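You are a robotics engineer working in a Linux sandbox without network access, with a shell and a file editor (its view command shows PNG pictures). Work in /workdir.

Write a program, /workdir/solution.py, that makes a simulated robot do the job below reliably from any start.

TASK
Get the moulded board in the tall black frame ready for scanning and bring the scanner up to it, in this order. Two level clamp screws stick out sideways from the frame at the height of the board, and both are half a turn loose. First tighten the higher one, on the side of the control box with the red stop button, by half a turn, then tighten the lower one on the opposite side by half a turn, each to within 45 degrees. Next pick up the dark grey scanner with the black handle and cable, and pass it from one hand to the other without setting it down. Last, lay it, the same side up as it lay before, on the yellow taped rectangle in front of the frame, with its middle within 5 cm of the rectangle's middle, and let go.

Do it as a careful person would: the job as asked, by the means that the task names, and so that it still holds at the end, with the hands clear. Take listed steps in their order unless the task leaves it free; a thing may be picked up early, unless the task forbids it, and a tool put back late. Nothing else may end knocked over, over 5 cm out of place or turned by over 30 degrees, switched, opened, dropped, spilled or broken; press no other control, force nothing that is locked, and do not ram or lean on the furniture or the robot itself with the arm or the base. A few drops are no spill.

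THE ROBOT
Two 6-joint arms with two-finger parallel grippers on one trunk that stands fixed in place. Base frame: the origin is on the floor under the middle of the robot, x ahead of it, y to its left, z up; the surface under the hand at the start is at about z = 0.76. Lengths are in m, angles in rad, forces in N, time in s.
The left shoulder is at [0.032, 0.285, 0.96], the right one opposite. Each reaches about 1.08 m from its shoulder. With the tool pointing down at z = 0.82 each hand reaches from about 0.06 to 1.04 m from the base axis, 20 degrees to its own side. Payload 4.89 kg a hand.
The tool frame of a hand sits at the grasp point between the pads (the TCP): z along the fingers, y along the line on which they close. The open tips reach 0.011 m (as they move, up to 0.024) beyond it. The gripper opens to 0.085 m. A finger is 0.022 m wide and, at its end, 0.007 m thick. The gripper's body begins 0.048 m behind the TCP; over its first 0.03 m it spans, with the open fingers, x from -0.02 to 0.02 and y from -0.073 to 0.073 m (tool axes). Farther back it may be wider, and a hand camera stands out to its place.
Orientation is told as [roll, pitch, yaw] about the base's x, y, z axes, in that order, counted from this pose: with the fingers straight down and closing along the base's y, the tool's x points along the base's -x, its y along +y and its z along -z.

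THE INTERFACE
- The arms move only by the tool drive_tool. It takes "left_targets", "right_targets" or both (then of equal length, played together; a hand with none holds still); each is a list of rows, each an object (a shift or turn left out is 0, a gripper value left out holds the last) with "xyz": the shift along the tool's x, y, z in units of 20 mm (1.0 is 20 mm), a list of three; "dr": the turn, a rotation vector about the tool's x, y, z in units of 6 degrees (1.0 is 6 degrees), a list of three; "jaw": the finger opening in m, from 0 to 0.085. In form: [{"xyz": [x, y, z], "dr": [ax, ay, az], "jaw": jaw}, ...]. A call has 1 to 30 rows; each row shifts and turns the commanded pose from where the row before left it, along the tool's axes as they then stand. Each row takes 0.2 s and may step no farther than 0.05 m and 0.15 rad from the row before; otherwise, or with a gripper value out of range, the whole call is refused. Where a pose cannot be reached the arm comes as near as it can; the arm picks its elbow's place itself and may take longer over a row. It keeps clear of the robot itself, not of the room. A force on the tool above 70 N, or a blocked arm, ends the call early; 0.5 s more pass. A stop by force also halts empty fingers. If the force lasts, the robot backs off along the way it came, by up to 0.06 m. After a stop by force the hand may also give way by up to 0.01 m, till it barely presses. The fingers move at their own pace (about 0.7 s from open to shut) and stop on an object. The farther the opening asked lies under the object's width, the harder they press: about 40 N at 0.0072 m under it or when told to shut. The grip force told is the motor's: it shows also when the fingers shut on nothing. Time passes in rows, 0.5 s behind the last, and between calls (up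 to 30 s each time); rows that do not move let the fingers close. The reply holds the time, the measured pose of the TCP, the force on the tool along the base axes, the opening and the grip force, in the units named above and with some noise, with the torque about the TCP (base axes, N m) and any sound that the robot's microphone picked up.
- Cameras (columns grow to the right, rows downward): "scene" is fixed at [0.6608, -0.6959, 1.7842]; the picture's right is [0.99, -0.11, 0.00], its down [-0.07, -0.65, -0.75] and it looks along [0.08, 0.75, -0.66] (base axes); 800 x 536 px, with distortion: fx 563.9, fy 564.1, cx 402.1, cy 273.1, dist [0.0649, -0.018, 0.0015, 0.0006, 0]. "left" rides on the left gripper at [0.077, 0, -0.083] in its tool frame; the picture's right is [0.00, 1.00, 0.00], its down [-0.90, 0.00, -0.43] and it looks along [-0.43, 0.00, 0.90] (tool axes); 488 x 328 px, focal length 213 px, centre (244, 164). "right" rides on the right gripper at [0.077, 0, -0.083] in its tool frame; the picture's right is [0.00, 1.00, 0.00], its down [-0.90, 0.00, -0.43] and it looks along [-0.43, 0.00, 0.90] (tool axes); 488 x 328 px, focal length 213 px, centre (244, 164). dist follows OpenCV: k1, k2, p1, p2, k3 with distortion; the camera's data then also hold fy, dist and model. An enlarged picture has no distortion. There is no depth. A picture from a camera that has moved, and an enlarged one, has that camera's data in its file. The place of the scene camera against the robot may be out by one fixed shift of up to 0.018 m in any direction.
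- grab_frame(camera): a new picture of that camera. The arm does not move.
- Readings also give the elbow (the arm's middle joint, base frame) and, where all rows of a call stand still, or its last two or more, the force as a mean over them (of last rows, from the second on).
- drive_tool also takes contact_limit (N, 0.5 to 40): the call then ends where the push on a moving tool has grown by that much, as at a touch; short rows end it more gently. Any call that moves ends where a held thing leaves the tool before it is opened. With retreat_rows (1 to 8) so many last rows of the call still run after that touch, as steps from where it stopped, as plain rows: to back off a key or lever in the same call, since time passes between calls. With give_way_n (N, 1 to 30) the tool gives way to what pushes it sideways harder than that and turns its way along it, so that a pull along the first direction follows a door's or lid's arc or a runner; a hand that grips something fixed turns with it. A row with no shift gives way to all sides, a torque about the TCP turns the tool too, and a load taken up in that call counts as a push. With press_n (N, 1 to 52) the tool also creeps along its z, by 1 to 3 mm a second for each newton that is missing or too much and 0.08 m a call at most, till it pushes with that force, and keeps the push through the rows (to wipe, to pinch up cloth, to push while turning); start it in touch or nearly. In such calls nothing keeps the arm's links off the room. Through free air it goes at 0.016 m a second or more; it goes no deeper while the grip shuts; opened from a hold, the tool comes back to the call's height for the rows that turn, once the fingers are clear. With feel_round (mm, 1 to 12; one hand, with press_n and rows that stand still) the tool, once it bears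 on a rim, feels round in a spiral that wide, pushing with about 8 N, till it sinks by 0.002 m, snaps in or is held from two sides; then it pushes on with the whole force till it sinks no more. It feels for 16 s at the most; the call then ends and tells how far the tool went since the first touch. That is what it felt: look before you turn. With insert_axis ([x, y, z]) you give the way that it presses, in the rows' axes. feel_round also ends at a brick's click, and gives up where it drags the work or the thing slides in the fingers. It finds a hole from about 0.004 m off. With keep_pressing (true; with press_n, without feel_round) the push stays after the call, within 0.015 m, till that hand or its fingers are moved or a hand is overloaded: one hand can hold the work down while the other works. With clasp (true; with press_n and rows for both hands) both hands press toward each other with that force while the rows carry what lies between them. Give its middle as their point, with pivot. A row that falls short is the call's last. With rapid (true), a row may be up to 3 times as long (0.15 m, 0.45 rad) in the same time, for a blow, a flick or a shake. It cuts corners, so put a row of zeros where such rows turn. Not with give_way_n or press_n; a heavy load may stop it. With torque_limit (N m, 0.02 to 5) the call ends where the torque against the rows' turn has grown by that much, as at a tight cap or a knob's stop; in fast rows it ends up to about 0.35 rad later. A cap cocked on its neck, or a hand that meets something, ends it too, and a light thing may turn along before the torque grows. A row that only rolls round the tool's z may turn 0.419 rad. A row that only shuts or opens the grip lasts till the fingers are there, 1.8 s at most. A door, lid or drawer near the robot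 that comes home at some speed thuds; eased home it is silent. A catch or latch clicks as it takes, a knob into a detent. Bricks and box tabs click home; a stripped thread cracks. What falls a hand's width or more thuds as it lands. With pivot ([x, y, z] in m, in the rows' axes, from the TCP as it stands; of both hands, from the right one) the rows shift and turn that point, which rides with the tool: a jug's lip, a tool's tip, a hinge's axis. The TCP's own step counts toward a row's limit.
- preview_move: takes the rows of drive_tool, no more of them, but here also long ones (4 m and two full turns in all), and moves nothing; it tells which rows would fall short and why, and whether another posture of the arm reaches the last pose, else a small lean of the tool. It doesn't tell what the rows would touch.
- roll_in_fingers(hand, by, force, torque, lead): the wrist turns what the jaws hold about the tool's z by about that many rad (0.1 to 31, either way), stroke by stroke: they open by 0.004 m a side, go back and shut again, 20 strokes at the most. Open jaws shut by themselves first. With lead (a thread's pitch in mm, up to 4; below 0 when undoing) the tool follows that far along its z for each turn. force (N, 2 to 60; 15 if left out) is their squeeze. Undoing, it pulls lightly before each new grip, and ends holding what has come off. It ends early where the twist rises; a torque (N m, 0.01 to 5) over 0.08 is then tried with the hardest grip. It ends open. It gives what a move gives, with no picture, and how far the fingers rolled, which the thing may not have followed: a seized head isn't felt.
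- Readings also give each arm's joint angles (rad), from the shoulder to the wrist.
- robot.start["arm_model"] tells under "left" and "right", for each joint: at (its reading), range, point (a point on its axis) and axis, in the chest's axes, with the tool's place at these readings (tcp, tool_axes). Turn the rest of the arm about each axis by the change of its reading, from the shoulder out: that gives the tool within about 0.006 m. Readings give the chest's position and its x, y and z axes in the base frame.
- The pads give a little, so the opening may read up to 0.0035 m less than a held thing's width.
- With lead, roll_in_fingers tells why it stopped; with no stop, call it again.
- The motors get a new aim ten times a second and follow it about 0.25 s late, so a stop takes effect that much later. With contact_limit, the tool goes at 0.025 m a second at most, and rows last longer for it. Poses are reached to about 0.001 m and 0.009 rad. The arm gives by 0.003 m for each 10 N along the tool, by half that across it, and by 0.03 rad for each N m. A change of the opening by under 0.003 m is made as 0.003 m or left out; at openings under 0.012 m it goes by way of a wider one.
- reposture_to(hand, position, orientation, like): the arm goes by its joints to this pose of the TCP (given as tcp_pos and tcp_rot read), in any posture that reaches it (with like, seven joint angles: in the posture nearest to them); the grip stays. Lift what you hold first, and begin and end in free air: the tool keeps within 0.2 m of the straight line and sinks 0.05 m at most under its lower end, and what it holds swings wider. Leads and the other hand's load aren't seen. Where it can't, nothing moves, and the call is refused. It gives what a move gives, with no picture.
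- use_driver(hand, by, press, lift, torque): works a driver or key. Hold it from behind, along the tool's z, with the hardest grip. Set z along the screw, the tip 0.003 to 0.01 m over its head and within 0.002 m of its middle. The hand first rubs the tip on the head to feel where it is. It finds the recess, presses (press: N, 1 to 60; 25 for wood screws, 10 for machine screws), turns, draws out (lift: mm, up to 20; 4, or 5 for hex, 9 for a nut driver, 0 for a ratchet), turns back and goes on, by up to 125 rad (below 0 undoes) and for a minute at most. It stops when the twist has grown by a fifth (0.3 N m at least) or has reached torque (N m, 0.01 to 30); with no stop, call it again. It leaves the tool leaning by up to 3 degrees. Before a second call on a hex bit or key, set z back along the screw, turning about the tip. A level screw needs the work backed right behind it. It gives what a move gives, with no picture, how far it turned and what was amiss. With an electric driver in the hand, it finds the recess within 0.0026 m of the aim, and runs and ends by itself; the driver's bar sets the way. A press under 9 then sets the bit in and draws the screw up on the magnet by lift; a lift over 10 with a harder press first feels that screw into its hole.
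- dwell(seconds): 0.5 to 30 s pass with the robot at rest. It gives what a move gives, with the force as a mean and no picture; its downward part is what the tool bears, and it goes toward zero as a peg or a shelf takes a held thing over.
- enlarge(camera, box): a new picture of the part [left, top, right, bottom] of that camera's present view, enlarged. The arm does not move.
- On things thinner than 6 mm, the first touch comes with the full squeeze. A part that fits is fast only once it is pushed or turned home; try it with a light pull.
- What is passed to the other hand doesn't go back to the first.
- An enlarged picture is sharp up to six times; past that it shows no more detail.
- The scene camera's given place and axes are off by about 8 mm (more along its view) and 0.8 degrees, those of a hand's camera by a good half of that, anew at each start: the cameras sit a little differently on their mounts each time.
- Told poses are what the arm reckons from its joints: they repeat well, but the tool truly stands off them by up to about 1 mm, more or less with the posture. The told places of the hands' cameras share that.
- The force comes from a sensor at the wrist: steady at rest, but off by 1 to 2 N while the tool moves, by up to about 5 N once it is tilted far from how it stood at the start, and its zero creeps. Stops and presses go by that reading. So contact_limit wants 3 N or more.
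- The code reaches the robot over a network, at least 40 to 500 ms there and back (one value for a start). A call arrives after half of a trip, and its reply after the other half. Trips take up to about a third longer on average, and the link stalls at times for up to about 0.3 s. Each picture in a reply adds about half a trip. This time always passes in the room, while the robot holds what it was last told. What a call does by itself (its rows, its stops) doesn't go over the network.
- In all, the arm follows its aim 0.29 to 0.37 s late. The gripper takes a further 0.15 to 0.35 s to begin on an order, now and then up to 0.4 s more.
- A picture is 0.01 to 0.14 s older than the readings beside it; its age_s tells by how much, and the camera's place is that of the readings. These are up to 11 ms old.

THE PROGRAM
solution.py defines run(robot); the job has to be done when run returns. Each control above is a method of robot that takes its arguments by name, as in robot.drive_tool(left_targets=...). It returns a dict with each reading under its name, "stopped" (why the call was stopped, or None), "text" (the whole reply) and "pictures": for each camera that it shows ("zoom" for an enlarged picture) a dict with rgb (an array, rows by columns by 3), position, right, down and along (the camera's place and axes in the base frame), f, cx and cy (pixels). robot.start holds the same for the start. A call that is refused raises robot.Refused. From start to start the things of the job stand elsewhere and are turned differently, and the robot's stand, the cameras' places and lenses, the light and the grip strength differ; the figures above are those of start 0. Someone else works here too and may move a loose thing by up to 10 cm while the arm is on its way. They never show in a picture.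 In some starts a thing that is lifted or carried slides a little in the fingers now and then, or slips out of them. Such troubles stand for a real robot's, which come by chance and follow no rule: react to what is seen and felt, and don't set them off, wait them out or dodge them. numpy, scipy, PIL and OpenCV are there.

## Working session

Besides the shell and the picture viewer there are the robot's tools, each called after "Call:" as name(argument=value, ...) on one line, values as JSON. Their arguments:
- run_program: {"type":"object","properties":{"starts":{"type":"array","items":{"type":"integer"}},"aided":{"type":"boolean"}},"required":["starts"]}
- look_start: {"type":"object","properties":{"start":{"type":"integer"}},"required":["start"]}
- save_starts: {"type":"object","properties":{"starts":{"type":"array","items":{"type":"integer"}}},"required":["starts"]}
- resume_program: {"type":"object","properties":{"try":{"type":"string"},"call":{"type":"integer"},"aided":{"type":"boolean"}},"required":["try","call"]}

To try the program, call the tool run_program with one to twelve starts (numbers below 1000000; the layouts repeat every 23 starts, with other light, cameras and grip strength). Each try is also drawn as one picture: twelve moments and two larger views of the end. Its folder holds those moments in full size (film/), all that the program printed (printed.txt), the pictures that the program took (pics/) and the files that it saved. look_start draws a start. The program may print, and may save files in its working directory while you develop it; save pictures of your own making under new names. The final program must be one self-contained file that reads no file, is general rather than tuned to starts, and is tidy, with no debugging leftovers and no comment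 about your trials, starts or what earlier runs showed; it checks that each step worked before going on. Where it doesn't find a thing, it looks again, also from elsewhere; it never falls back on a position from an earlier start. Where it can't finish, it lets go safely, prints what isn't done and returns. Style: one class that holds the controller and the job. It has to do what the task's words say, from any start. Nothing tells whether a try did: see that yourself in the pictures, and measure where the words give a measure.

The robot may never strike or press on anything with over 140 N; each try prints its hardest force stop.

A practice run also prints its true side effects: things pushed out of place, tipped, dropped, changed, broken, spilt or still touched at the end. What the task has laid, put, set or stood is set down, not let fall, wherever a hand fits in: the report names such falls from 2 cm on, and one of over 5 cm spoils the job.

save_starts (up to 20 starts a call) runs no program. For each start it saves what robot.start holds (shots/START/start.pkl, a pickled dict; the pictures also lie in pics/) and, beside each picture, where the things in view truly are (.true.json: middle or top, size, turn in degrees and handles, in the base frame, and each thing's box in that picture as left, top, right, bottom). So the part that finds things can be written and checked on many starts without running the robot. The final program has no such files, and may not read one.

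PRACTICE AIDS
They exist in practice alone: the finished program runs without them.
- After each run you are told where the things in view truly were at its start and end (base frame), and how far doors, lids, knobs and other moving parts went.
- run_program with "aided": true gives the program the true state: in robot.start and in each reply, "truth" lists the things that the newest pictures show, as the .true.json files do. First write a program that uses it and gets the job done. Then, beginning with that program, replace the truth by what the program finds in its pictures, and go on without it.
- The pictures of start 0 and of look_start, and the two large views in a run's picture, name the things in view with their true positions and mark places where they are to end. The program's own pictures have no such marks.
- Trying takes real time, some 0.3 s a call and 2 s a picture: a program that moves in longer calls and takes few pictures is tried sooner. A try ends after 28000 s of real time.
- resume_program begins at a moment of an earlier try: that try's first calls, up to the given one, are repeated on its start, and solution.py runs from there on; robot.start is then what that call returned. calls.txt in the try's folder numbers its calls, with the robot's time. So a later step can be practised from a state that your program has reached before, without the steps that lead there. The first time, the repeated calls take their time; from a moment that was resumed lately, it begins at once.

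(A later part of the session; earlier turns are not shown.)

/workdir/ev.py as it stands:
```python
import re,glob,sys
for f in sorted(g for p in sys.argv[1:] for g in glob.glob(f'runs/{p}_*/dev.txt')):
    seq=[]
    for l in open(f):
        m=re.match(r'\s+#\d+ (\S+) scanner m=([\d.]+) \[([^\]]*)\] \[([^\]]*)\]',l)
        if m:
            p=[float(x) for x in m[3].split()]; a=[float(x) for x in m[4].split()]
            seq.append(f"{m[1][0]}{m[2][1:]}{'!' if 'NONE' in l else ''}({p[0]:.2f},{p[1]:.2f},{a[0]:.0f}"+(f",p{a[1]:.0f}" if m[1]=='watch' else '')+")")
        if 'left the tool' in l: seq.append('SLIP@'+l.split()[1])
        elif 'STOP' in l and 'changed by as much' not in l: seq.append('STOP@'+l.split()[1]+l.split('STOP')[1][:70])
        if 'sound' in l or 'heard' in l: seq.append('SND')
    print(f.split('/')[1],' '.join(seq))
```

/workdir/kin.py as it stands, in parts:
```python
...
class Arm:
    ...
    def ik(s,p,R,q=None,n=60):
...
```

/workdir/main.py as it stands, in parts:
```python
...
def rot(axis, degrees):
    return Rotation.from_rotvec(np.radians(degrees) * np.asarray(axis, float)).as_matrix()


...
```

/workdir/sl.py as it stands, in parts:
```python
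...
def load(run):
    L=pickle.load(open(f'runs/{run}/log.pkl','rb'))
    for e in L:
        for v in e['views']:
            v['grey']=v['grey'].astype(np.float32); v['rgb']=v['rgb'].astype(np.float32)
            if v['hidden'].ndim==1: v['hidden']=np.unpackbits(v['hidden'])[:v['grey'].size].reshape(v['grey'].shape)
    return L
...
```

Call:
run_program(starts=[31,35,40,41,44,32,38,27,29,36,45,24], aided=true)

```text
start 31: the program ran to its end; ended at 278 s after 152 calls; force stops 0; side effects: none; picture: runs/020_start31/film.png
truly, at the start (base frame, m): upper clamp screw middle [1.066, 0.232, 1.168], turned to 180.0 degrees (shut 0.0, open 720.0); lower clamp screw middle [1.065, -0.24, 1.121], turned to 180.0 degrees (shut 0.0, open 720.0); scanner tool head middle [0.645, 0.035, 0.792], turned 58.0 degrees; taped scan spot top [0.795, 0.02, 0.76], turned -90.0 degrees
truly, at the end (base frame, m): upper clamp screw middle [1.066, 0.231, 1.168], turned to -0.7 degrees (shut 0.0, open 720.0); lower clamp screw middle [1.065, -0.239, 1.121], turned to 0.0 degrees (shut 0.0, open 720.0); scanner tool head middle [0.779, 0.03, 0.792], turned -105.0 degrees; taped scan spot top [0.795, 0.02, 0.76], turned -90.0 degrees
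truly, parts that move: upper clamp screw turns from 0 (shut) to 720 (open) degrees: 180 at the start, -0.7 to 180 on the way, -0.7 at the end; lower clamp screw turns from 0 (shut) to 720 (open) degrees: 180 at the start, 0 to 180.2 on the way, 0 at the end; long clamp pad slides from 0 (shut) to 2 (open) mm: 0 at the start, 0 to 0 on the way, 0 at the end; long clamp screw turns from 0 (shut) to 720 (open) degrees: 0 at the start, 0 to 0.1 on the way, 0.1 at the end; target frame turns from 0 (shut) to 270 (open) degrees: 0 at the start, 0 to 0 on the way, 0 at the end; lower clamp pad slides from 0 (shut) to 2 (open) mm: 0.6 at the start, 0 to 0.6 on the way, 0 at the end; upper clamp pad slides from 0 (shut) to 2 (open) mm: 0.6 at the start, -0 to 0.6 on the way, -0 at the end; gauge lifting lever turns from 0 (shut) to 60 (open) degrees: -0 at the start, -0 to -0 on the way, -0 at the end
Done: both screws are tightened and the scanner lies on the tape.

start 35: the program ran to its end; ended at 298 s after 152 calls; force stops 0; side effects: none; picture: runs/020_start35/film.png
truly, at the start (base frame, m): upper clamp screw middle [1.066, 0.232, 1.168], turned to 180.0 degrees (shut 0.0, open 720.0); lower clamp screw middle [1.065, -0.24, 1.121], turned to 180.0 degrees (shut 0.0, open 720.0); scanner tool head middle [0.552, -0.084, 0.792], turned 65.0 degrees; taped scan spot top [0.795, 0.02, 0.76], turned -90.0 degrees
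truly, at the end (base frame, m): upper clamp screw middle [1.066, 0.231, 1.168], turned to 0.8 degrees (shut 0.0, open 720.0); lower clamp screw middle [1.065, -0.239, 1.121], turned to 1.7 degrees (shut 0.0, open 720.0); scanner tool head middle [0.778, 0.023, 0.792], turned -76.0 degrees; taped scan spot top [0.795, 0.02, 0.76], turned -90.0 degrees
truly, parts that move: upper clamp screw turns from 0 (shut) to 720 (open) degrees: 180 at the start, 0.8 to 180 on the way, 0.8 at the end; lower clamp screw turns from 0 (shut) to 720 (open) degrees: 180 at the start, 1.7 to 180 on the way, 1.7 at the end; upper clamp pad slides from 0 (shut) to 2 (open) mm: 0.6 at the start, 0 to 0.6 on the way, 0 at the end; long clamp pad slides from 0 (shut) to 2 (open) mm: 0 at the start, 0 to 0 on the way, 0 at the end; long clamp screw turns from 0 (shut) to 720 (open) degrees: 0 at the start, 0 to 0.1 on the way, 0.1 at the end; target frame turns from 0 (shut) to 270 (open) degrees: 0 at the start, 0 to 0 on the way, 0 at the end; lower clamp pad slides from 0 (shut) to 2 (open) mm: 0.6 at the start, 0 to 0.6 on the way, 0 at the end; gauge lifting lever turns from 0 (shut) to 60 (open) degrees: -0 at the start, -0 to -0 on the way, -0 at the end
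Done: both screws are tightened and the scanner lies on the tape.

start 40: the program ran to its end; ended at 332 s after 151 calls; force stops 0; side effects: none; picture: runs/020_start40/film.png
truly, at the start (base frame, m): upper clamp screw middle [1.066, 0.232, 1.168], turned to 180.0 degrees (shut 0.0, open 720.0); lower clamp screw middle [1.065, -0.24, 1.121], turned to 180.0 degrees (shut 0.0, open 720.0); scanner tool head middle [0.579, -0.051, 0.792], turned 30.0 degrees; taped scan spot top [0.795, 0.02, 0.76], turned -90.0 degrees
truly, at the end (base frame, m): upper clamp screw middle [1.066, 0.231, 1.168], turned to 2.0 degrees (shut 0.0, open 720.0); lower clamp screw middle [1.065, -0.239, 1.121], turned to 1.8 degrees (shut 0.0, open 720.0); scanner tool head middle [0.777, 0.021, 0.792], turned -75.0 degrees; taped scan spot top [0.795, 0.02, 0.76], turned -90.0 degrees
truly, parts that move: upper clamp screw turns from 0 (shut) to 720 (open) degrees: 180 at the start, 1.9 to 180 on the way, 2 at the end; lower clamp screw turns from 0 (shut) to 720 (open) degrees: 180 at the start, 1.8 to 180.5 on the way, 1.8 at the end; upper clamp pad slides from 0 (shut) to 2 (open) mm: 0.6 at the start, 0 to 0.6 on the way, 0 at the end; long clamp pad slides from 0 (shut) to 2 (open) mm: 0 at the start, 0 to 0 on the way, 0 at the end; long clamp screw turns from 0 (shut) to 720 (open) degrees: 0 at the start, 0 to 0.1 on the way, 0.1 at the end; target frame turns from 0 (shut) to 270 (open) degrees: 0 at the start, 0 to 0 on the way, 0 at the end; lower clamp pad slides from 0 (shut) to 2 (open) mm: 0.6 at the start, 0 to 0.6 on the way, 0 at the end; gauge lifting lever turns from 0 (shut) to 60 (open) degrees: -0 at the start, -0 to -0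 on the way, -0 at the end
Done: both screws are tightened and the scanner lies on the tape.

start 41: the program ran to its end; ended at 311 s after 155 calls; force stops 0; side effects: none; picture: runs/020_start41/film.png
truly, at the start (base frame, m): upper clamp screw middle [1.066, 0.232, 1.168], turned to 180.0 degrees (shut 0.0, open 720.0); lower clamp screw middle [1.066, -0.24, 1.121], turned to 180.0 degrees (shut 0.0, open 720.0); scanner tool head middle [0.557, -0.039, 0.792], turned -139.0 degrees; taped scan spot top [0.795, 0.02, 0.76], turned -90.0 degrees
truly, at the end (base frame, m): upper clamp screw middle [1.066, 0.231, 1.168], turned to -2.9 degrees (shut 0.0, open 720.0); lower clamp screw middle [1.065, -0.239, 1.121], turned to 7.5 degrees (shut 0.0, open 720.0); scanner tool head middle [0.78, 0.021, 0.792], turned -75.0 degrees; taped scan spot top [0.795, 0.02, 0.76], turned -90.0 degrees
truly, parts that move: upper clamp screw turns from 0 (shut) to 720 (open) degrees: 180 at the start, -2.9 to 180 on the way, -2.9 at the end; lower clamp screw turns from 0 (shut) to 720 (open) degrees: 180 at the start, 7.5 to 180.4 on the way, 7.5 at the end; power switch turns from -13 (shut) to 13 (open) degrees: 13 at the start, 13 to 13 on the way, 13 at the end; long clamp pad slides from 0 (shut) to 2 (open) mm: 0 at the start, 0 to 0 on the way, 0 at the end; long clamp screw turns from 0 (shut) to 720 (open) degrees: 0 at the start, 0 to 0.1 on the way, 0.1 at the end; target frame turns from 0 (shut) to 270 (open) degrees: 0 at the start, 0 to 0 on the way, -0 at the end; lower clamp pad slides from 0 (shut) to 2 (open) mm: 0.6 at the start, 0 to 0.6 on the way, 0 at the end; upper clamp pad slides from 0 (shut) to 2 (open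) mm: 0.6 at the start, -0 to 0.6 on the way, -0 at the end
Done: both screws are tightened and the scanner lies on the tape.

start 44: the program ran to its end; ended at 294 s after 151 calls; force stops 0; side effects: none; picture: runs/020_start44/film.png
truly, at the start (base frame, m): upper clamp screw middle [1.066, 0.232, 1.168], turned to 180.0 degrees (shut 0.0, open 720.0); lower clamp screw middle [1.066, -0.24, 1.121], turned to 180.0 degrees (shut 0.0, open 720.0); scanner tool head middle [0.472, -0.111, 0.792], turned -138.0 degrees; taped scan spot top [0.795, 0.02, 0.76], turned -90.0 degrees
truly, at the end (base frame, m): upper clamp screw middle [1.065, 0.231, 1.168], turned to 1.3 degrees (shut 0.0, open 720.0); lower clamp screw middle [1.066, -0.239, 1.121], turned to 1.5 degrees (shut 0.0, open 720.0); scanner tool head middle [0.777, 0.021, 0.792], turned -75.0 degrees; taped scan spot top [0.795, 0.02, 0.76], turned -90.0 degrees
truly, parts that move: upper clamp screw turns from 0 (shut) to 720 (open) degrees: 180 at the start, 1.3 to 180 on the way, 1.3 at the end; lower clamp screw turns from 0 (shut) to 720 (open) degrees: 180 at the start, 1.5 to 180.1 on the way, 1.5 at the end; power switch turns from -13 (shut) to 13 (open) degrees: 13 at the start, 13 to 13 on the way, 13 at the end; long clamp pad slides from 0 (shut) to 2 (open) mm: 0 at the start, 0 to 0 on the way, 0 at the end; long clamp screw turns from 0 (shut) to 720 (open) degrees: 0 at the start, 0 to 0.1 on the way, 0.1 at the end; target frame turns from 0 (shut) to 270 (open) degrees: 0 at the start, 0 to 0 on the way, 0 at the end; lower clamp pad slides from 0 (shut) to 2 (open) mm: 0.6 at the start, 0 to 0.6 on the way, 0 at the end; upper clamp pad slides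 from 0 (shut) to 2 (open) mm: 0.6 at the start, 0 to 0.6 on the way, 0 at the end
Done: both screws are tightened and the scanner lies on the tape.

start 32: the program ran to its end; ended at 281 s after 152 calls; force stops 0; side effects: none; picture: runs/020_start32/film.png
truly, at the start (base frame, m): upper clamp screw middle [1.066, 0.182, 1.168], turned to 180.0 degrees (shut 0.0, open 720.0); lower clamp screw middle [1.065, -0.29, 1.121], turned to 180.0 degrees (shut 0.0, open 720.0); scanner tool head middle [0.824, -0.135, 0.792], turned 131.0 degrees; taped scan spot top [0.795, -0.03, 0.76], turned -90.0 degrees
truly, at the end (base frame, m): upper clamp screw middle [1.066, 0.181, 1.168], turned to 1.2 degrees (shut 0.0, open 720.0); lower clamp screw middle [1.065, -0.289, 1.121], turned to -0.4 degrees (shut 0.0, open 720.0); scanner tool head middle [0.776, -0.029, 0.792], turned -76.0 degrees; taped scan spot top [0.795, -0.03, 0.76], turned -90.0 degrees
truly, parts that move: upper clamp screw turns from 0 (shut) to 720 (open) degrees: 180 at the start, 1.2 to 180 on the way, 1.2 at the end; lower clamp screw turns from 0 (shut) to 720 (open) degrees: 180 at the start, -0.4 to 180.5 on the way, -0.4 at the end; scan button slides from 0 (shut) to 3 (open) mm: -0 at the start, -0 to -0 on the way, -0 at the end; upper clamp pad slides from 0 (shut) to 2 (open) mm: 0.6 at the start, 0 to 0.6 on the way, 0 at the end; long clamp pad slides from 0 (shut) to 2 (open) mm: 0 at the start, 0 to 0 on the way, 0 at the end; long clamp screw turns from 0 (shut) to 720 (open) degrees: 0 at the start, 0 to 0.1 on the way, 0.1 at the end; target frame turns from 0 (shut) to 270 (open) degrees: 0 at the start, 0 to 0 on the way, 0 at the end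; lower clamp pad slides from 0 (shut) to 2 (open) mm: 0.6 at the start, 0 to 0.6 on the way, 0 at the end
Done: both screws are tightened and the scanner lies on the tape.

start 38: the program ran to its end; ended at 199 s after 116 calls; force stops 0; side effects: none; picture: runs/020_start38/film.png
truly, at the start (base frame, m): upper clamp screw middle [1.066, 0.232, 1.168], turned to 180.0 degrees (shut 0.0, open 720.0); lower clamp screw middle [1.066, -0.24, 1.121], turned to 180.0 degrees (shut 0.0, open 720.0); scanner tool head middle [0.828, -0.063, 0.792], turned 60.0 degrees; taped scan spot top [0.795, 0.02, 0.76], turned -90.0 degrees
truly, at the end (base frame, m): upper clamp screw middle [1.065, 0.231, 1.168], turned to 0.0 degrees (shut 0.0, open 720.0); lower clamp screw middle [1.066, -0.239, 1.121], turned to 1.6 degrees (shut 0.0, open 720.0); scanner tool head middle [0.828, -0.063, 0.792], turned 60.0 degrees; taped scan spot top [0.795, 0.02, 0.76], turned -90.0 degrees; power switch middle [0.562, 0.503, 0.841], turned to 13.0 degrees (shut -13.0, open 13.0); save button middle [0.555, 0.55, 0.842], slid to -0.0 (shut 0.0, open 0.003); usb stick middle [0.662, 0.53, 0.867], turned -90.0 degrees
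truly, parts that move: upper clamp screw turns from 0 (shut) to 720 (open) degrees: 180 at the start, 0 to 180 on the way, 0 at the end; lower clamp screw turns from 0 (shut) to 720 (open) degrees: 180 at the start, 1.6 to 180.2 on the way, 1.6 at the end; power switch turns from -13 (shut) to 13 (open) degrees: 13 at the start, 13 to 13 on the way, 13 at the end; upper clamp pad slides from 0 (shut) to 2 (open) mm: 0.6 at the start, 0 to 0.6 on the way, 0 at the end; long clamp pad slides from 0 (shut) to 2 (open) mm: 0 at the start, 0 to 0 on the way, 0 at the end; long clamp screw turns from 0 (shut) to 720 (open) degrees: 0 at the start, 0 to 0.1 on the way, 0.1 at the end; target frame turns from 0 (shut) to 270 (open) degrees: 0 at the start, 0 to 0 on the way, 0 at the end; lower clamp pad slides from 0 (shut) to 2 (open) mm: 0.6 at the start, 0 to 0.6 on the way, 0 at the end
Stopped, because the scanner lies out of reach. Not done: pass the scanner from hand to hand; lay the scanner on the tape.

start 27: the program ran to its end; ended at 297 s after 152 calls; force stops 0; side effects: none; picture: runs/020_start27/film.png
truly, at the start (base frame, m): upper clamp screw middle [1.066, 0.232, 1.168], turned to 180.0 degrees (shut 0.0, open 720.0); lower clamp screw middle [1.065, -0.24, 1.121], turned to 180.0 degrees (shut 0.0, open 720.0); scanner tool head middle [0.558, 0.02, 0.792], turned 88.0 degrees; taped scan spot top [0.795, 0.02, 0.76], turned -90.0 degrees
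truly, at the end (base frame, m): upper clamp screw middle [1.066, 0.231, 1.168], turned to -2.0 degrees (shut 0.0, open 720.0); lower clamp screw middle [1.065, -0.239, 1.121], turned to 4.8 degrees (shut 0.0, open 720.0); scanner tool head middle [0.781, 0.029, 0.792], turned -106.0 degrees; taped scan spot top [0.795, 0.02, 0.76], turned -90.0 degrees
truly, parts that move: upper clamp screw turns from 0 (shut) to 720 (open) degrees: 180 at the start, -2 to 180 on the way, -2 at the end; lower clamp screw turns from 0 (shut) to 720 (open) degrees: 180 at the start, 4.8 to 181 on the way, 4.8 at the end; scan button slides from 0 (shut) to 3 (open) mm: -0 at the start, -0 to -0 on the way, -0 at the end; upper clamp pad slides from 0 (shut) to 2 (open) mm: 0.6 at the start, -0 to 0.6 on the way, -0 at the end; long clamp pad slides from 0 (shut) to 2 (open) mm: 0 at the start, 0 to 0 on the way, 0 at the end; long clamp screw turns from 0 (shut) to 720 (open) degrees: 0 at the start, 0 to 0.1 on the way, 0.1 at the end; target frame turns from 0 (shut) to 270 (open) degrees: 0 at the start, 0 to 0 on the way, 0 at the end; lower clamp pad slides from 0 (shut) to 2 (open) mm: 0.6 at the start, 0 to 0.6 on the way, 0 at the end
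Done: both screws are tightened and the scanner lies on the tape.

start 29: the program ran to its end; ended at 320 s after 151 calls; force stops 0; side effects: none; picture: runs/020_start29/film.png
truly, at the start (base frame, m): upper clamp screw middle [1.066, 0.232, 1.168], turned to 180.0 degrees (shut 0.0, open 720.0); lower clamp screw middle [1.065, -0.24, 1.121], turned to 180.0 degrees (shut 0.0, open 720.0); scanner tool head middle [0.554, 0.031, 0.792], turned 161.0 degrees; taped scan spot top [0.795, 0.02, 0.76], turned -90.0 degrees
truly, at the end (base frame, m): upper clamp screw middle [1.066, 0.231, 1.168], turned to 1.5 degrees (shut 0.0, open 720.0); lower clamp screw middle [1.065, -0.239, 1.121], turned to 0.2 degrees (shut 0.0, open 720.0); scanner tool head middle [0.778, 0.035, 0.792], turned -104.0 degrees; taped scan spot top [0.795, 0.02, 0.76], turned -90.0 degrees
truly, parts that move: upper clamp screw turns from 0 (shut) to 720 (open) degrees: 180 at the start, 1.4 to 180 on the way, 1.5 at the end; lower clamp screw turns from 0 (shut) to 720 (open) degrees: 180 at the start, 0.2 to 180.2 on the way, 0.2 at the end; power switch turns from -13 (shut) to 13 (open) degrees: 13 at the start, 13 to 13 on the way, 13 at the end; long clamp pad slides from 0 (shut) to 2 (open) mm: 0 at the start, 0 to 0 on the way, 0 at the end; long clamp screw turns from 0 (shut) to 720 (open) degrees: 0 at the start, 0 to 0.1 on the way, 0.1 at the end; target frame turns from 0 (shut) to 270 (open) degrees: 0 at the start, 0 to 0 on the way, 0 at the end; lower clamp pad slides from 0 (shut) to 2 (open) mm: 0.6 at the start, 0 to 0.6 on the way, 0 at the end; upper clamp pad slides from 0 (shut) to 2 (open) mm: 0.6 at the start, 0 to 0.6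 on the way, 0 at the end
Done: both screws are tightened and the scanner lies on the tape.

start 36: the program ran to its end; ended at 319 s after 151 calls; force stops 0; side effects: none; picture: runs/020_start36/film.png
truly, at the start (base frame, m): upper clamp screw middle [1.066, 0.232, 1.168], turned to 180.0 degrees (shut 0.0, open 720.0); lower clamp screw middle [1.065, -0.24, 1.121], turned to 180.0 degrees (shut 0.0, open 720.0); scanner tool head middle [0.771, -0.048, 0.792], turned 9.0 degrees
truly, at the end (base frame, m): upper clamp screw middle [1.066, 0.231, 1.168], turned to -0.6 degrees (shut 0.0, open 720.0); lower clamp screw middle [1.065, -0.239, 1.121], turned to 2.2 degrees (shut 0.0, open 720.0); scanner tool head middle [0.775, 0.019, 0.792], turned -75.0 degrees; taped scan spot top [0.795, 0.02, 0.76], turned -90.0 degrees
truly, parts that move: upper clamp screw turns from 0 (shut) to 720 (open) degrees: 180 at the start, -0.6 to 180 on the way, -0.6 at the end; lower clamp screw turns from 0 (shut) to 720 (open) degrees: 180 at the start, 2.2 to 180.3 on the way, 2.2 at the end; power switch turns from -13 (shut) to 13 (open) degrees: 13 at the start, 13 to 13 on the way, 13 at the end; long clamp pad slides from 0 (shut) to 2 (open) mm: 0 at the start, 0 to 0 on the way, 0 at the end; long clamp screw turns from 0 (shut) to 720 (open) degrees: 0 at the start, 0 to 0.1 on the way, 0.1 at the end; target frame turns from 0 (shut) to 270 (open) degrees: 0 at the start, 0 to 0 on the way, 0 at the end; lower clamp pad slides from 0 (shut) to 2 (open) mm: 0.6 at the start, 0 to 0.6 on the way, 0 at the end; upper clamp pad slides from 0 (shut) to 2 (open) mm: 0.6 at the start, -0 to 0.6 on the way, -0 at the end
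Done: both screws are tightened and the scanner lies on the tape.

start 45: the program ran to its end; ended at 287 s after 151 calls; force stops 0; side effects: none; picture: runs/020_start45/film.png
truly, at the start (base frame, m): upper clamp screw middle [1.066, 0.182, 1.168], turned to 180.0 degrees (shut 0.0, open 720.0); lower clamp screw middle [1.065, -0.29, 1.121], turned to 180.0 degrees (shut 0.0, open 720.0); scanner tool head middle [0.717, -0.069, 0.792], turned 80.0 degrees; taped scan spot top [0.795, -0.03, 0.76], turned -90.0 degrees
truly, at the end (base frame, m): upper clamp screw middle [1.066, 0.181, 1.168], turned to -0.3 degrees (shut 0.0, open 720.0); lower clamp screw middle [1.065, -0.289, 1.121], turned to 4.4 degrees (shut 0.0, open 720.0); scanner tool head middle [0.774, -0.028, 0.792], turned -76.0 degrees; taped scan spot top [0.795, -0.03, 0.76], turned -90.0 degrees
truly, parts that move: upper clamp screw turns from 0 (shut) to 720 (open) degrees: 180 at the start, -0.3 to 180 on the way, -0.3 at the end; lower clamp screw turns from 0 (shut) to 720 (open) degrees: 180 at the start, 4.4 to 180.6 on the way, 4.4 at the end; long clamp pad slides from 0 (shut) to 2 (open) mm: 0 at the start, 0 to 0 on the way, 0 at the end; long clamp screw turns from 0 (shut) to 720 (open) degrees: 0 at the start, 0 to 0.1 on the way, 0.1 at the end; target frame turns from 0 (shut) to 270 (open) degrees: 0 at the start, 0 to 0 on the way, 0 at the end; lower clamp pad slides from 0 (shut) to 2 (open) mm: 0.6 at the start, 0 to 0.6 on the way, 0 at the end; upper clamp pad slides from 0 (shut) to 2 (open) mm: 0.6 at the start, -0 to 0.6 on the way, -0 at the end; gauge lifting lever turns from 0 (shut) to 60 (open) degrees: -0 at the start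, -0 to -0 on the way, -0 at the end
Done: both screws are tightened and the scanner lies on the tape.

start 24: the program ran to its end; ended at 315 s after 173 calls; force stops 0; side effects: none; picture: runs/020_start24/film.png
truly, at the start (base frame, m): upper clamp screw middle [1.066, 0.232, 1.168], turned to 180.0 degrees (shut 0.0, open 720.0); lower clamp screw middle [1.065, -0.24, 1.121], turned to 180.0 degrees (shut 0.0, open 720.0); scanner tool head middle [0.621, -0.076, 0.792], turned -178.0 degrees; taped scan spot top [0.795, 0.02, 0.76], turned -90.0 degrees
truly, at the end (base frame, m): upper clamp screw middle [1.066, 0.231, 1.168], turned to -4.8 degrees (shut 0.0, open 720.0); lower clamp screw middle [1.065, -0.239, 1.121], turned to -0.2 degrees (shut 0.0, open 720.0); scanner tool head middle [0.777, 0.023, 0.792], turned -75.0 degrees; taped scan spot top [0.795, 0.02, 0.76], turned -90.0 degrees
truly, parts that move: upper clamp screw turns from 0 (shut) to 720 (open) degrees: 180 at the start, -4.8 to 180 on the way, -4.8 at the end; lower clamp screw turns from 0 (shut) to 720 (open) degrees: 180 at the start, -0.2 to 181.1 on the way, -0.2 at the end; power switch turns from -13 (shut) to 13 (open) degrees: 13 at the start, 13 to 13 on the way, 13 at the end; long clamp pad slides from 0 (shut) to 2 (open) mm: 0 at the start, 0 to 0 on the way, 0 at the end; long clamp screw turns from 0 (shut) to 720 (open) degrees: 0 at the start, 0 to 0.1 on the way, 0.1 at the end; target frame turns from 0 (shut) to 270 (open) degrees: 0 at the start, 0 to 0 on the way, 0 at the end; lower clamp pad slides from 0 (shut) to 2 (open) mm: 0.6 at the start, 0 to 0.6 on the way, 0 at the end; upper clamp pad slides from 0 (shut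) to 2 (open) mm: 0.6 at the start, 0 to 0.6 on the way, -0 at the end
Done: both screws are tightened and the scanner lies on the tape.
```

```bash
cd /workdir && python3 ev.py 020 | cut -c1-400; sed -n '/survey tape/,$p' runs/020_start38/dev.txt | cut -c1-330; n=$(grep "survey scanner" runs/020_start38/dev.txt | head -1 | sed 's/ *#\([0-9]*\).*/\1/'); python3 sl.py 2 1.2 020_start38:$n
```

```text
020_start24 s.85(0.60,-0.08,-178) l.90(0.61,-0.08,-178) l.74(0.61,-0.08,-178) l.76(0.61,-0.08,-178) SLIP@move<pick_up s.87(0.61,-0.08,-179) l.87(0.61,-0.08,-179) l.76(0.61,-0.08,-179) l.75(0.61,-0.08,-179) w.92(0.71,0.01,-75,p8) w.64(0.78,0.01,-76,p-4) s.84(0.78,0.01,-75)
020_start27 s.71(0.56,0.03,88) l.90(0.56,0.03,87) l.75(0.56,0.03,87) l.72(0.56,0.03,87) w.67(0.71,0.02,-105,p4) w.55(0.78,0.02,-104,p-2) s.67(0.78,0.01,-106)
020_start29 s.81(0.54,0.04,161) l.83(0.54,0.04,161) l.70(0.54,0.04,161) l.65(0.54,0.03,161) w.75(0.71,0.02,-104,p6) w.58(0.78,0.02,-104,p-3) s.83(0.77,0.02,-104)
020_start31 s.86(0.65,0.05,58) l.86(0.65,0.05,58) l.77(0.65,0.05,58) l.69(0.65,0.05,58) w.92(0.70,0.02,-104,p7) w.67(0.78,0.01,-105,p-1) s.88(0.77,0.01,-105)
020_start32 s.84(0.82,-0.13,131) l.86(0.81,-0.12,131) l.52(0.82,-0.12,130) l.41(0.82,-0.12,131) w.87(0.71,-0.04,-76,p13) w.64(0.78,-0.04,-76,p-2) s.85(0.78,-0.05,-76)
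020_start35 s.82(0.56,-0.07,66) l.86(0.56,-0.07,66) l.74(0.56,-0.07,66) l.73(0.56,-0.07,65) w.79(0.71,0.01,-74,p10) w.60(0.78,0.01,-76,p-6) s.78(0.79,0.01,-76)
020_start36 s.85(0.78,-0.05,9) l.90(0.79,-0.04,9) l.66(0.79,-0.05,9) l.75(0.79,-0.05,9) w.92(0.71,0.01,-76,p4) w.70(0.78,0.00,-76,p-4) s.83(0.77,0.00,-76)
020_start38 s.76(0.84,-0.05,60)
020_start40 s.87(0.59,-0.04,30) l.90(0.59,-0.04,30) l.69(0.59,-0.04,30) l.84(0.59,-0.04,30) w.92(0.71,0.01,-76,p8) w.59(0.78,0.01,-75,p-2) s.84(0.79,0.01,-75)
020_start41 s.77(0.55,-0.05,-139) l.81(0.55,-0.05,-139) l.65(0.55,-0.05,-139) l.67(0.55,-0.05,-139) w.89(0.71,0.00,-76,p-0) w.84(0.71,0.01,-75,p8) w.58(0.79,0.01,-76,p-2) s.65(0.79,0.01,-75)
020_start44 s.84(0.46,-0.12,-138) l.87(0.46,-0.12,-138) l.72(0.46,-0.12,-138) l.71(0.46,-0.12,-138) w.90(0.71,0.00,-75,p7) w.70(0.78,0.01,-75,p-2) s.78(0.78,0.00,-75)
020_start45 s.77(0.72,-0.06,80) l.89(0.72,-0.05,80) l.80(0.72,-0.05,80) l.87(0.72,-0.05,80) w.73(0.71,-0.05,-77,p10) w.73(0.78,-0.04,-76,p-3) s.79(0.78,-0.05,-76)
  #31 survey tape m=0.85 [0.7955 0.0186 0.7605] [0.1 0.  0. ]  3.0s 
  #32 survey scanner m=0.76 [ 0.8368 -0.0508  0.7884] [60.3 -2.2  0. ]  4.5s ([0.828, -0.063, 0.792], 60.0, 0)
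  preview ['right_targets'] right hand would fall short: row 4 (row 4: joint 3 at its end (1 is at the shoulder); short by 0.013 m and 0.105 rad; another posture of the arm reaches the last pose)
  preview ['left_targets'] left hand would fall short: row 4, 5, 6, 7, 8, 9, 10 (row 4: joint 3 at its end (1 is at the shoulder); short by 0.045 m and 0.332 rad; no clear posture reaches the last pose from here; it does with t
186 move<let_go l p=[0.5992, 0.1705, 1.3805] F=[-0.5, -0.5, 0.5] w=0.0853 g=0.0  
188 jaw<let_go l p=[0.5992, 0.1705, 1.3805] F=[-0.5, -0.4, 0.3] w=0.0853 g=0.1  
194 move<let_go r p=[0.6001, -0.171, 1.3793] F=[0.4, -0.1, -0.5] w=0.0849 g=0.1  
196 jaw<let_go r p=[0.6001, -0.171, 1.3789] F=[0.5, -0.2, -0.3] w=0.0849 g=0.1  
```

View /workdir/view/t.png

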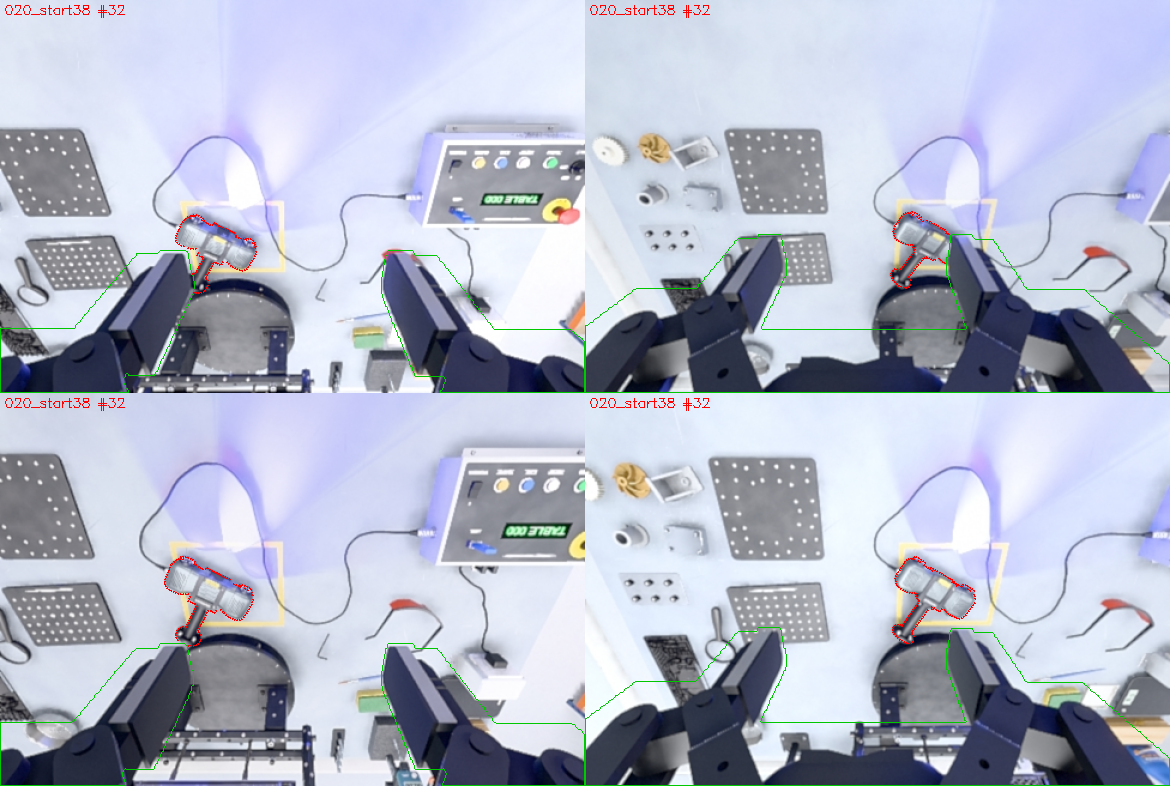

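```bash
cd /workdir && cat kin.py; python3 - <<'E'
import pickle
s=pickle.load(open('shots/0/start.pkl','rb'))
for j in s['arm_model']['right']['joints'] if 'joints' in s['arm_model']['right'] else s['arm_model']['right']: print(j)
for k in range(23):
    s=pickle.load(open(f'shots/{k}/start.pkl','rb')); print(k,s['chest position'],end=' ')
E
```

```text
import numpy as np, pickle
from scipy.spatial.transform import Rotation as Rot
np.set_printoptions(precision=4, suppress=True, linewidth=200)
R0=np.diag([-1.,1,-1])
def rv(v): return Rot.from_rotvec(v).as_matrix()
def frame(z,x):
    z=np.array(z,float); z/=np.linalg.norm(z); x=np.array(x,float); x-=z*(x@z); x/=np.linalg.norm(x)
    return np.column_stack([x,np.cross(z,x),z])
class Arm:
    def __init__(s,start,hand):
        m=start['arm_model'][hand]; k=[0,1,3,4,5,6]
        c=np.array(start['chest position'])
        s.q0=np.array(m['at'])[k]; s.rng=np.array(m['range'])[k]
        s.pt=np.array(m['point'])[k]+c; s.ax=np.array(m['axis'])[k]; s.ax/=np.linalg.norm(s.ax,axis=1)[:,None]
        s.tcp=np.array(m['tcp'])+c; s.R=np.array(m['tool_axes']).T
    def fk(s,q):
        R=np.eye(3); t=np.zeros(3); P=[];A=[]
        Rs=Rot.from_rotvec(s.ax*(q-s.q0)[:,None]).as_matrix()
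        for i in range(6):
            P.append(R@s.pt[i]+t); A.append(R@s.ax[i])
            t=t+R@(s.pt[i]-Rs[i]@s.pt[i]); R=R@Rs[i]
        return R@s.tcp+t,R@s.R,np.array(P),np.array(A)
    def ik(s,p,R,q=None,n=60):
        q=s.q0.copy() if q is None else q.copy()
        for _ in range(n):
            p1,R1,P,A=s.fk(q)
            e=np.r_[p-p1,0.3*Rot.from_matrix(R@R1.T).as_rotvec()]
            if np.linalg.norm(e)<1e-4: break
            J=np.vstack([np.cross(A,p1-P).T,0.3*A.T])
            d=J.T@np.linalg.solve(J@J.T+1e-5*np.eye(6),e)
            d*=min(1,0.3/np.abs(d).max())
            q=np.clip(q+d,s.rng[:,0],s.rng[:,1])
        return q,np.linalg.norm(e)
at
range
point
axis
slides
tcp
tool_axes
0 [-0.0, -0.0, 0.9599] 1 [-0.0, -0.0001, 0.9601] 2 [0.0, 0.0001, 0.96] 3 [0.0, 0.0, 0.96] 4 [0.0002, 0.0001, 0.96] 5 [0.0, -0.0001, 0.9599] 6 [-0.0001, -0.0001, 0.9598] 7 [-0.0003, -0.0, 0.96] 8 [0.0001, 0.0001, 0.9601] 9 [-0.0, -0.0, 0.9599] 10 [-0.0, 0.0001, 0.9598] 11 [-0.0, 0.0001, 0.96] 12 [0.0001, 0.0002, 0.9601] 13 [-0.0, -0.0001, 0.96] 14 [0.0001, -0.0001, 0.96] 15 [0.0001, -0.0, 0.96] 16 [0.0001, -0.0001, 0.9601] 17 [0.0002, -0.0001, 0.96] 18 [0.0, 0.0001, 0.96] 19 [-0.0, -0.0001, 0.9601] 20 [0.0001, 0.0, 0.9599] 21 [-0.0, -0.0001, 0.9598] 22 [-0.0001, 0.0, 0.9601] 
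```

```bash
cd /workdir && cat > t9.py <<'E'
from kin import *
import main as m
s=pickle.load(open('shots/0/start.pkl','rb'))
for h,sd in (('right',-1),):
    A=Arm(s,h); print(A.rng.T)
    for tilt in (0,15,25):
      print('fingers tilted forward',tilt)
      for y in (0.3,0.17,0.07,0.0,-0.1):
        row=[]
        for z in (0.79,0.86,0.91,0.96,1.1,1.2,1.26,1.31):
            q=None; x=0.45
            while x<1.3:
                q,e=A.ik(np.array([x,y*sd,z]),m.rot(m.Y,-tilt)@m.DOWN,q)
                if e>1e-3: break
                x+=0.01
            row.append(round(x-0.01,2))
        print(h,'y',y*sd,row)
    for yaw in range(-200,241,20):
        q=None
        for a in np.linspace(0,yaw,12): q,e=A.ik(np.array([0.7,-0.05,0.9]),m.rot(m.Z,a)@m.DOWN,q)
        print(yaw,round(q[5],2),round(e,3),end=' | ')
E
python3 t9.py
```

```text
[[-2.9671 -1.6581  0.0349 -1.1519 -2.9671 -3.0543]
 [ 2.9671  1.9548  2.8623  4.7648  2.9671  3.0543]]
fingers tilted forward 0
right y -0.3 [0.97, 0.96, 0.95, 0.94, 0.88, 0.82, 0.77, 0.72]
right y -0.17 [0.94, 0.93, 0.92, 0.91, 0.85, 0.78, 0.73, 0.68]
right y -0.07 [0.91, 0.9, 0.89, 0.87, 0.81, 0.74, 0.69, 0.63]
right y -0.0 [0.88, 0.87, 0.86, 0.84, 0.77, 0.7, 0.64, 0.58]
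right y 0.1 [0.82, 0.81, 0.79, 0.78, 0.71, 0.62, 0.56, 0.49]
fingers tilted forward 15
right y -0.3 [1.03, 1.03, 1.02, 1.01, 0.96, 0.9, 0.86, 0.81]
right y -0.17 [1.01, 1.0, 0.99, 0.98, 0.93, 0.87, 0.82, 0.78]
right y -0.07 [0.97, 0.96, 0.96, 0.94, 0.89, 0.83, 0.78, 0.73]
right y -0.0 [0.94, 0.93, 0.92, 0.91, 0.85, 0.79, 0.74, 0.68]
right y 0.1 [0.88, 0.87, 0.86, 0.85, 0.78, 0.71, 0.65, 0.59]
fingers tilted forward 25
right y -0.3 [1.07, 1.06, 1.06, 1.05, 1.0, 0.95, 0.91, 0.87]
right y -0.17 [1.04, 1.04, 1.03, 1.02, 0.97, 0.92, 0.88, 0.84]
right y -0.07 [1.01, 1.0, 0.99, 0.98, 0.94, 0.88, 0.84, 0.79]
right y -0.0 [0.97, 0.97, 0.96, 0.95, 0.9, 0.84, 0.8, 0.75]
right y 0.1 [0.91, 0.91, 0.9, 0.89, 0.83, 0.77, 0.72, 0.66]
-200 3.05 0.233 | -180 3.05 0.129 | -160 3.05 0.024 | -140 2.79 0.0 | -120 2.44 0.0 | -100 2.09 0.0 | -80 1.74 0.0 | -60 1.39 0.0 | -40 1.04 0.0 | -20 0.69 0.0 | 0 0.34 0.0 | 20 -0.01 0.0 | 40 -0.36 0.0 | 60 -0.71 0.0 | 80 -1.05 0.0 | 100 -1.4 0.0 | 120 -1.75 0.0 | 140 -2.1 0.0 | 160 -2.45 0.0 | 180 -2.8 0.0 | 200 -3.05 0.028 | 220 -3.05 0.133 | 240 -3.05 0.238 | 
```

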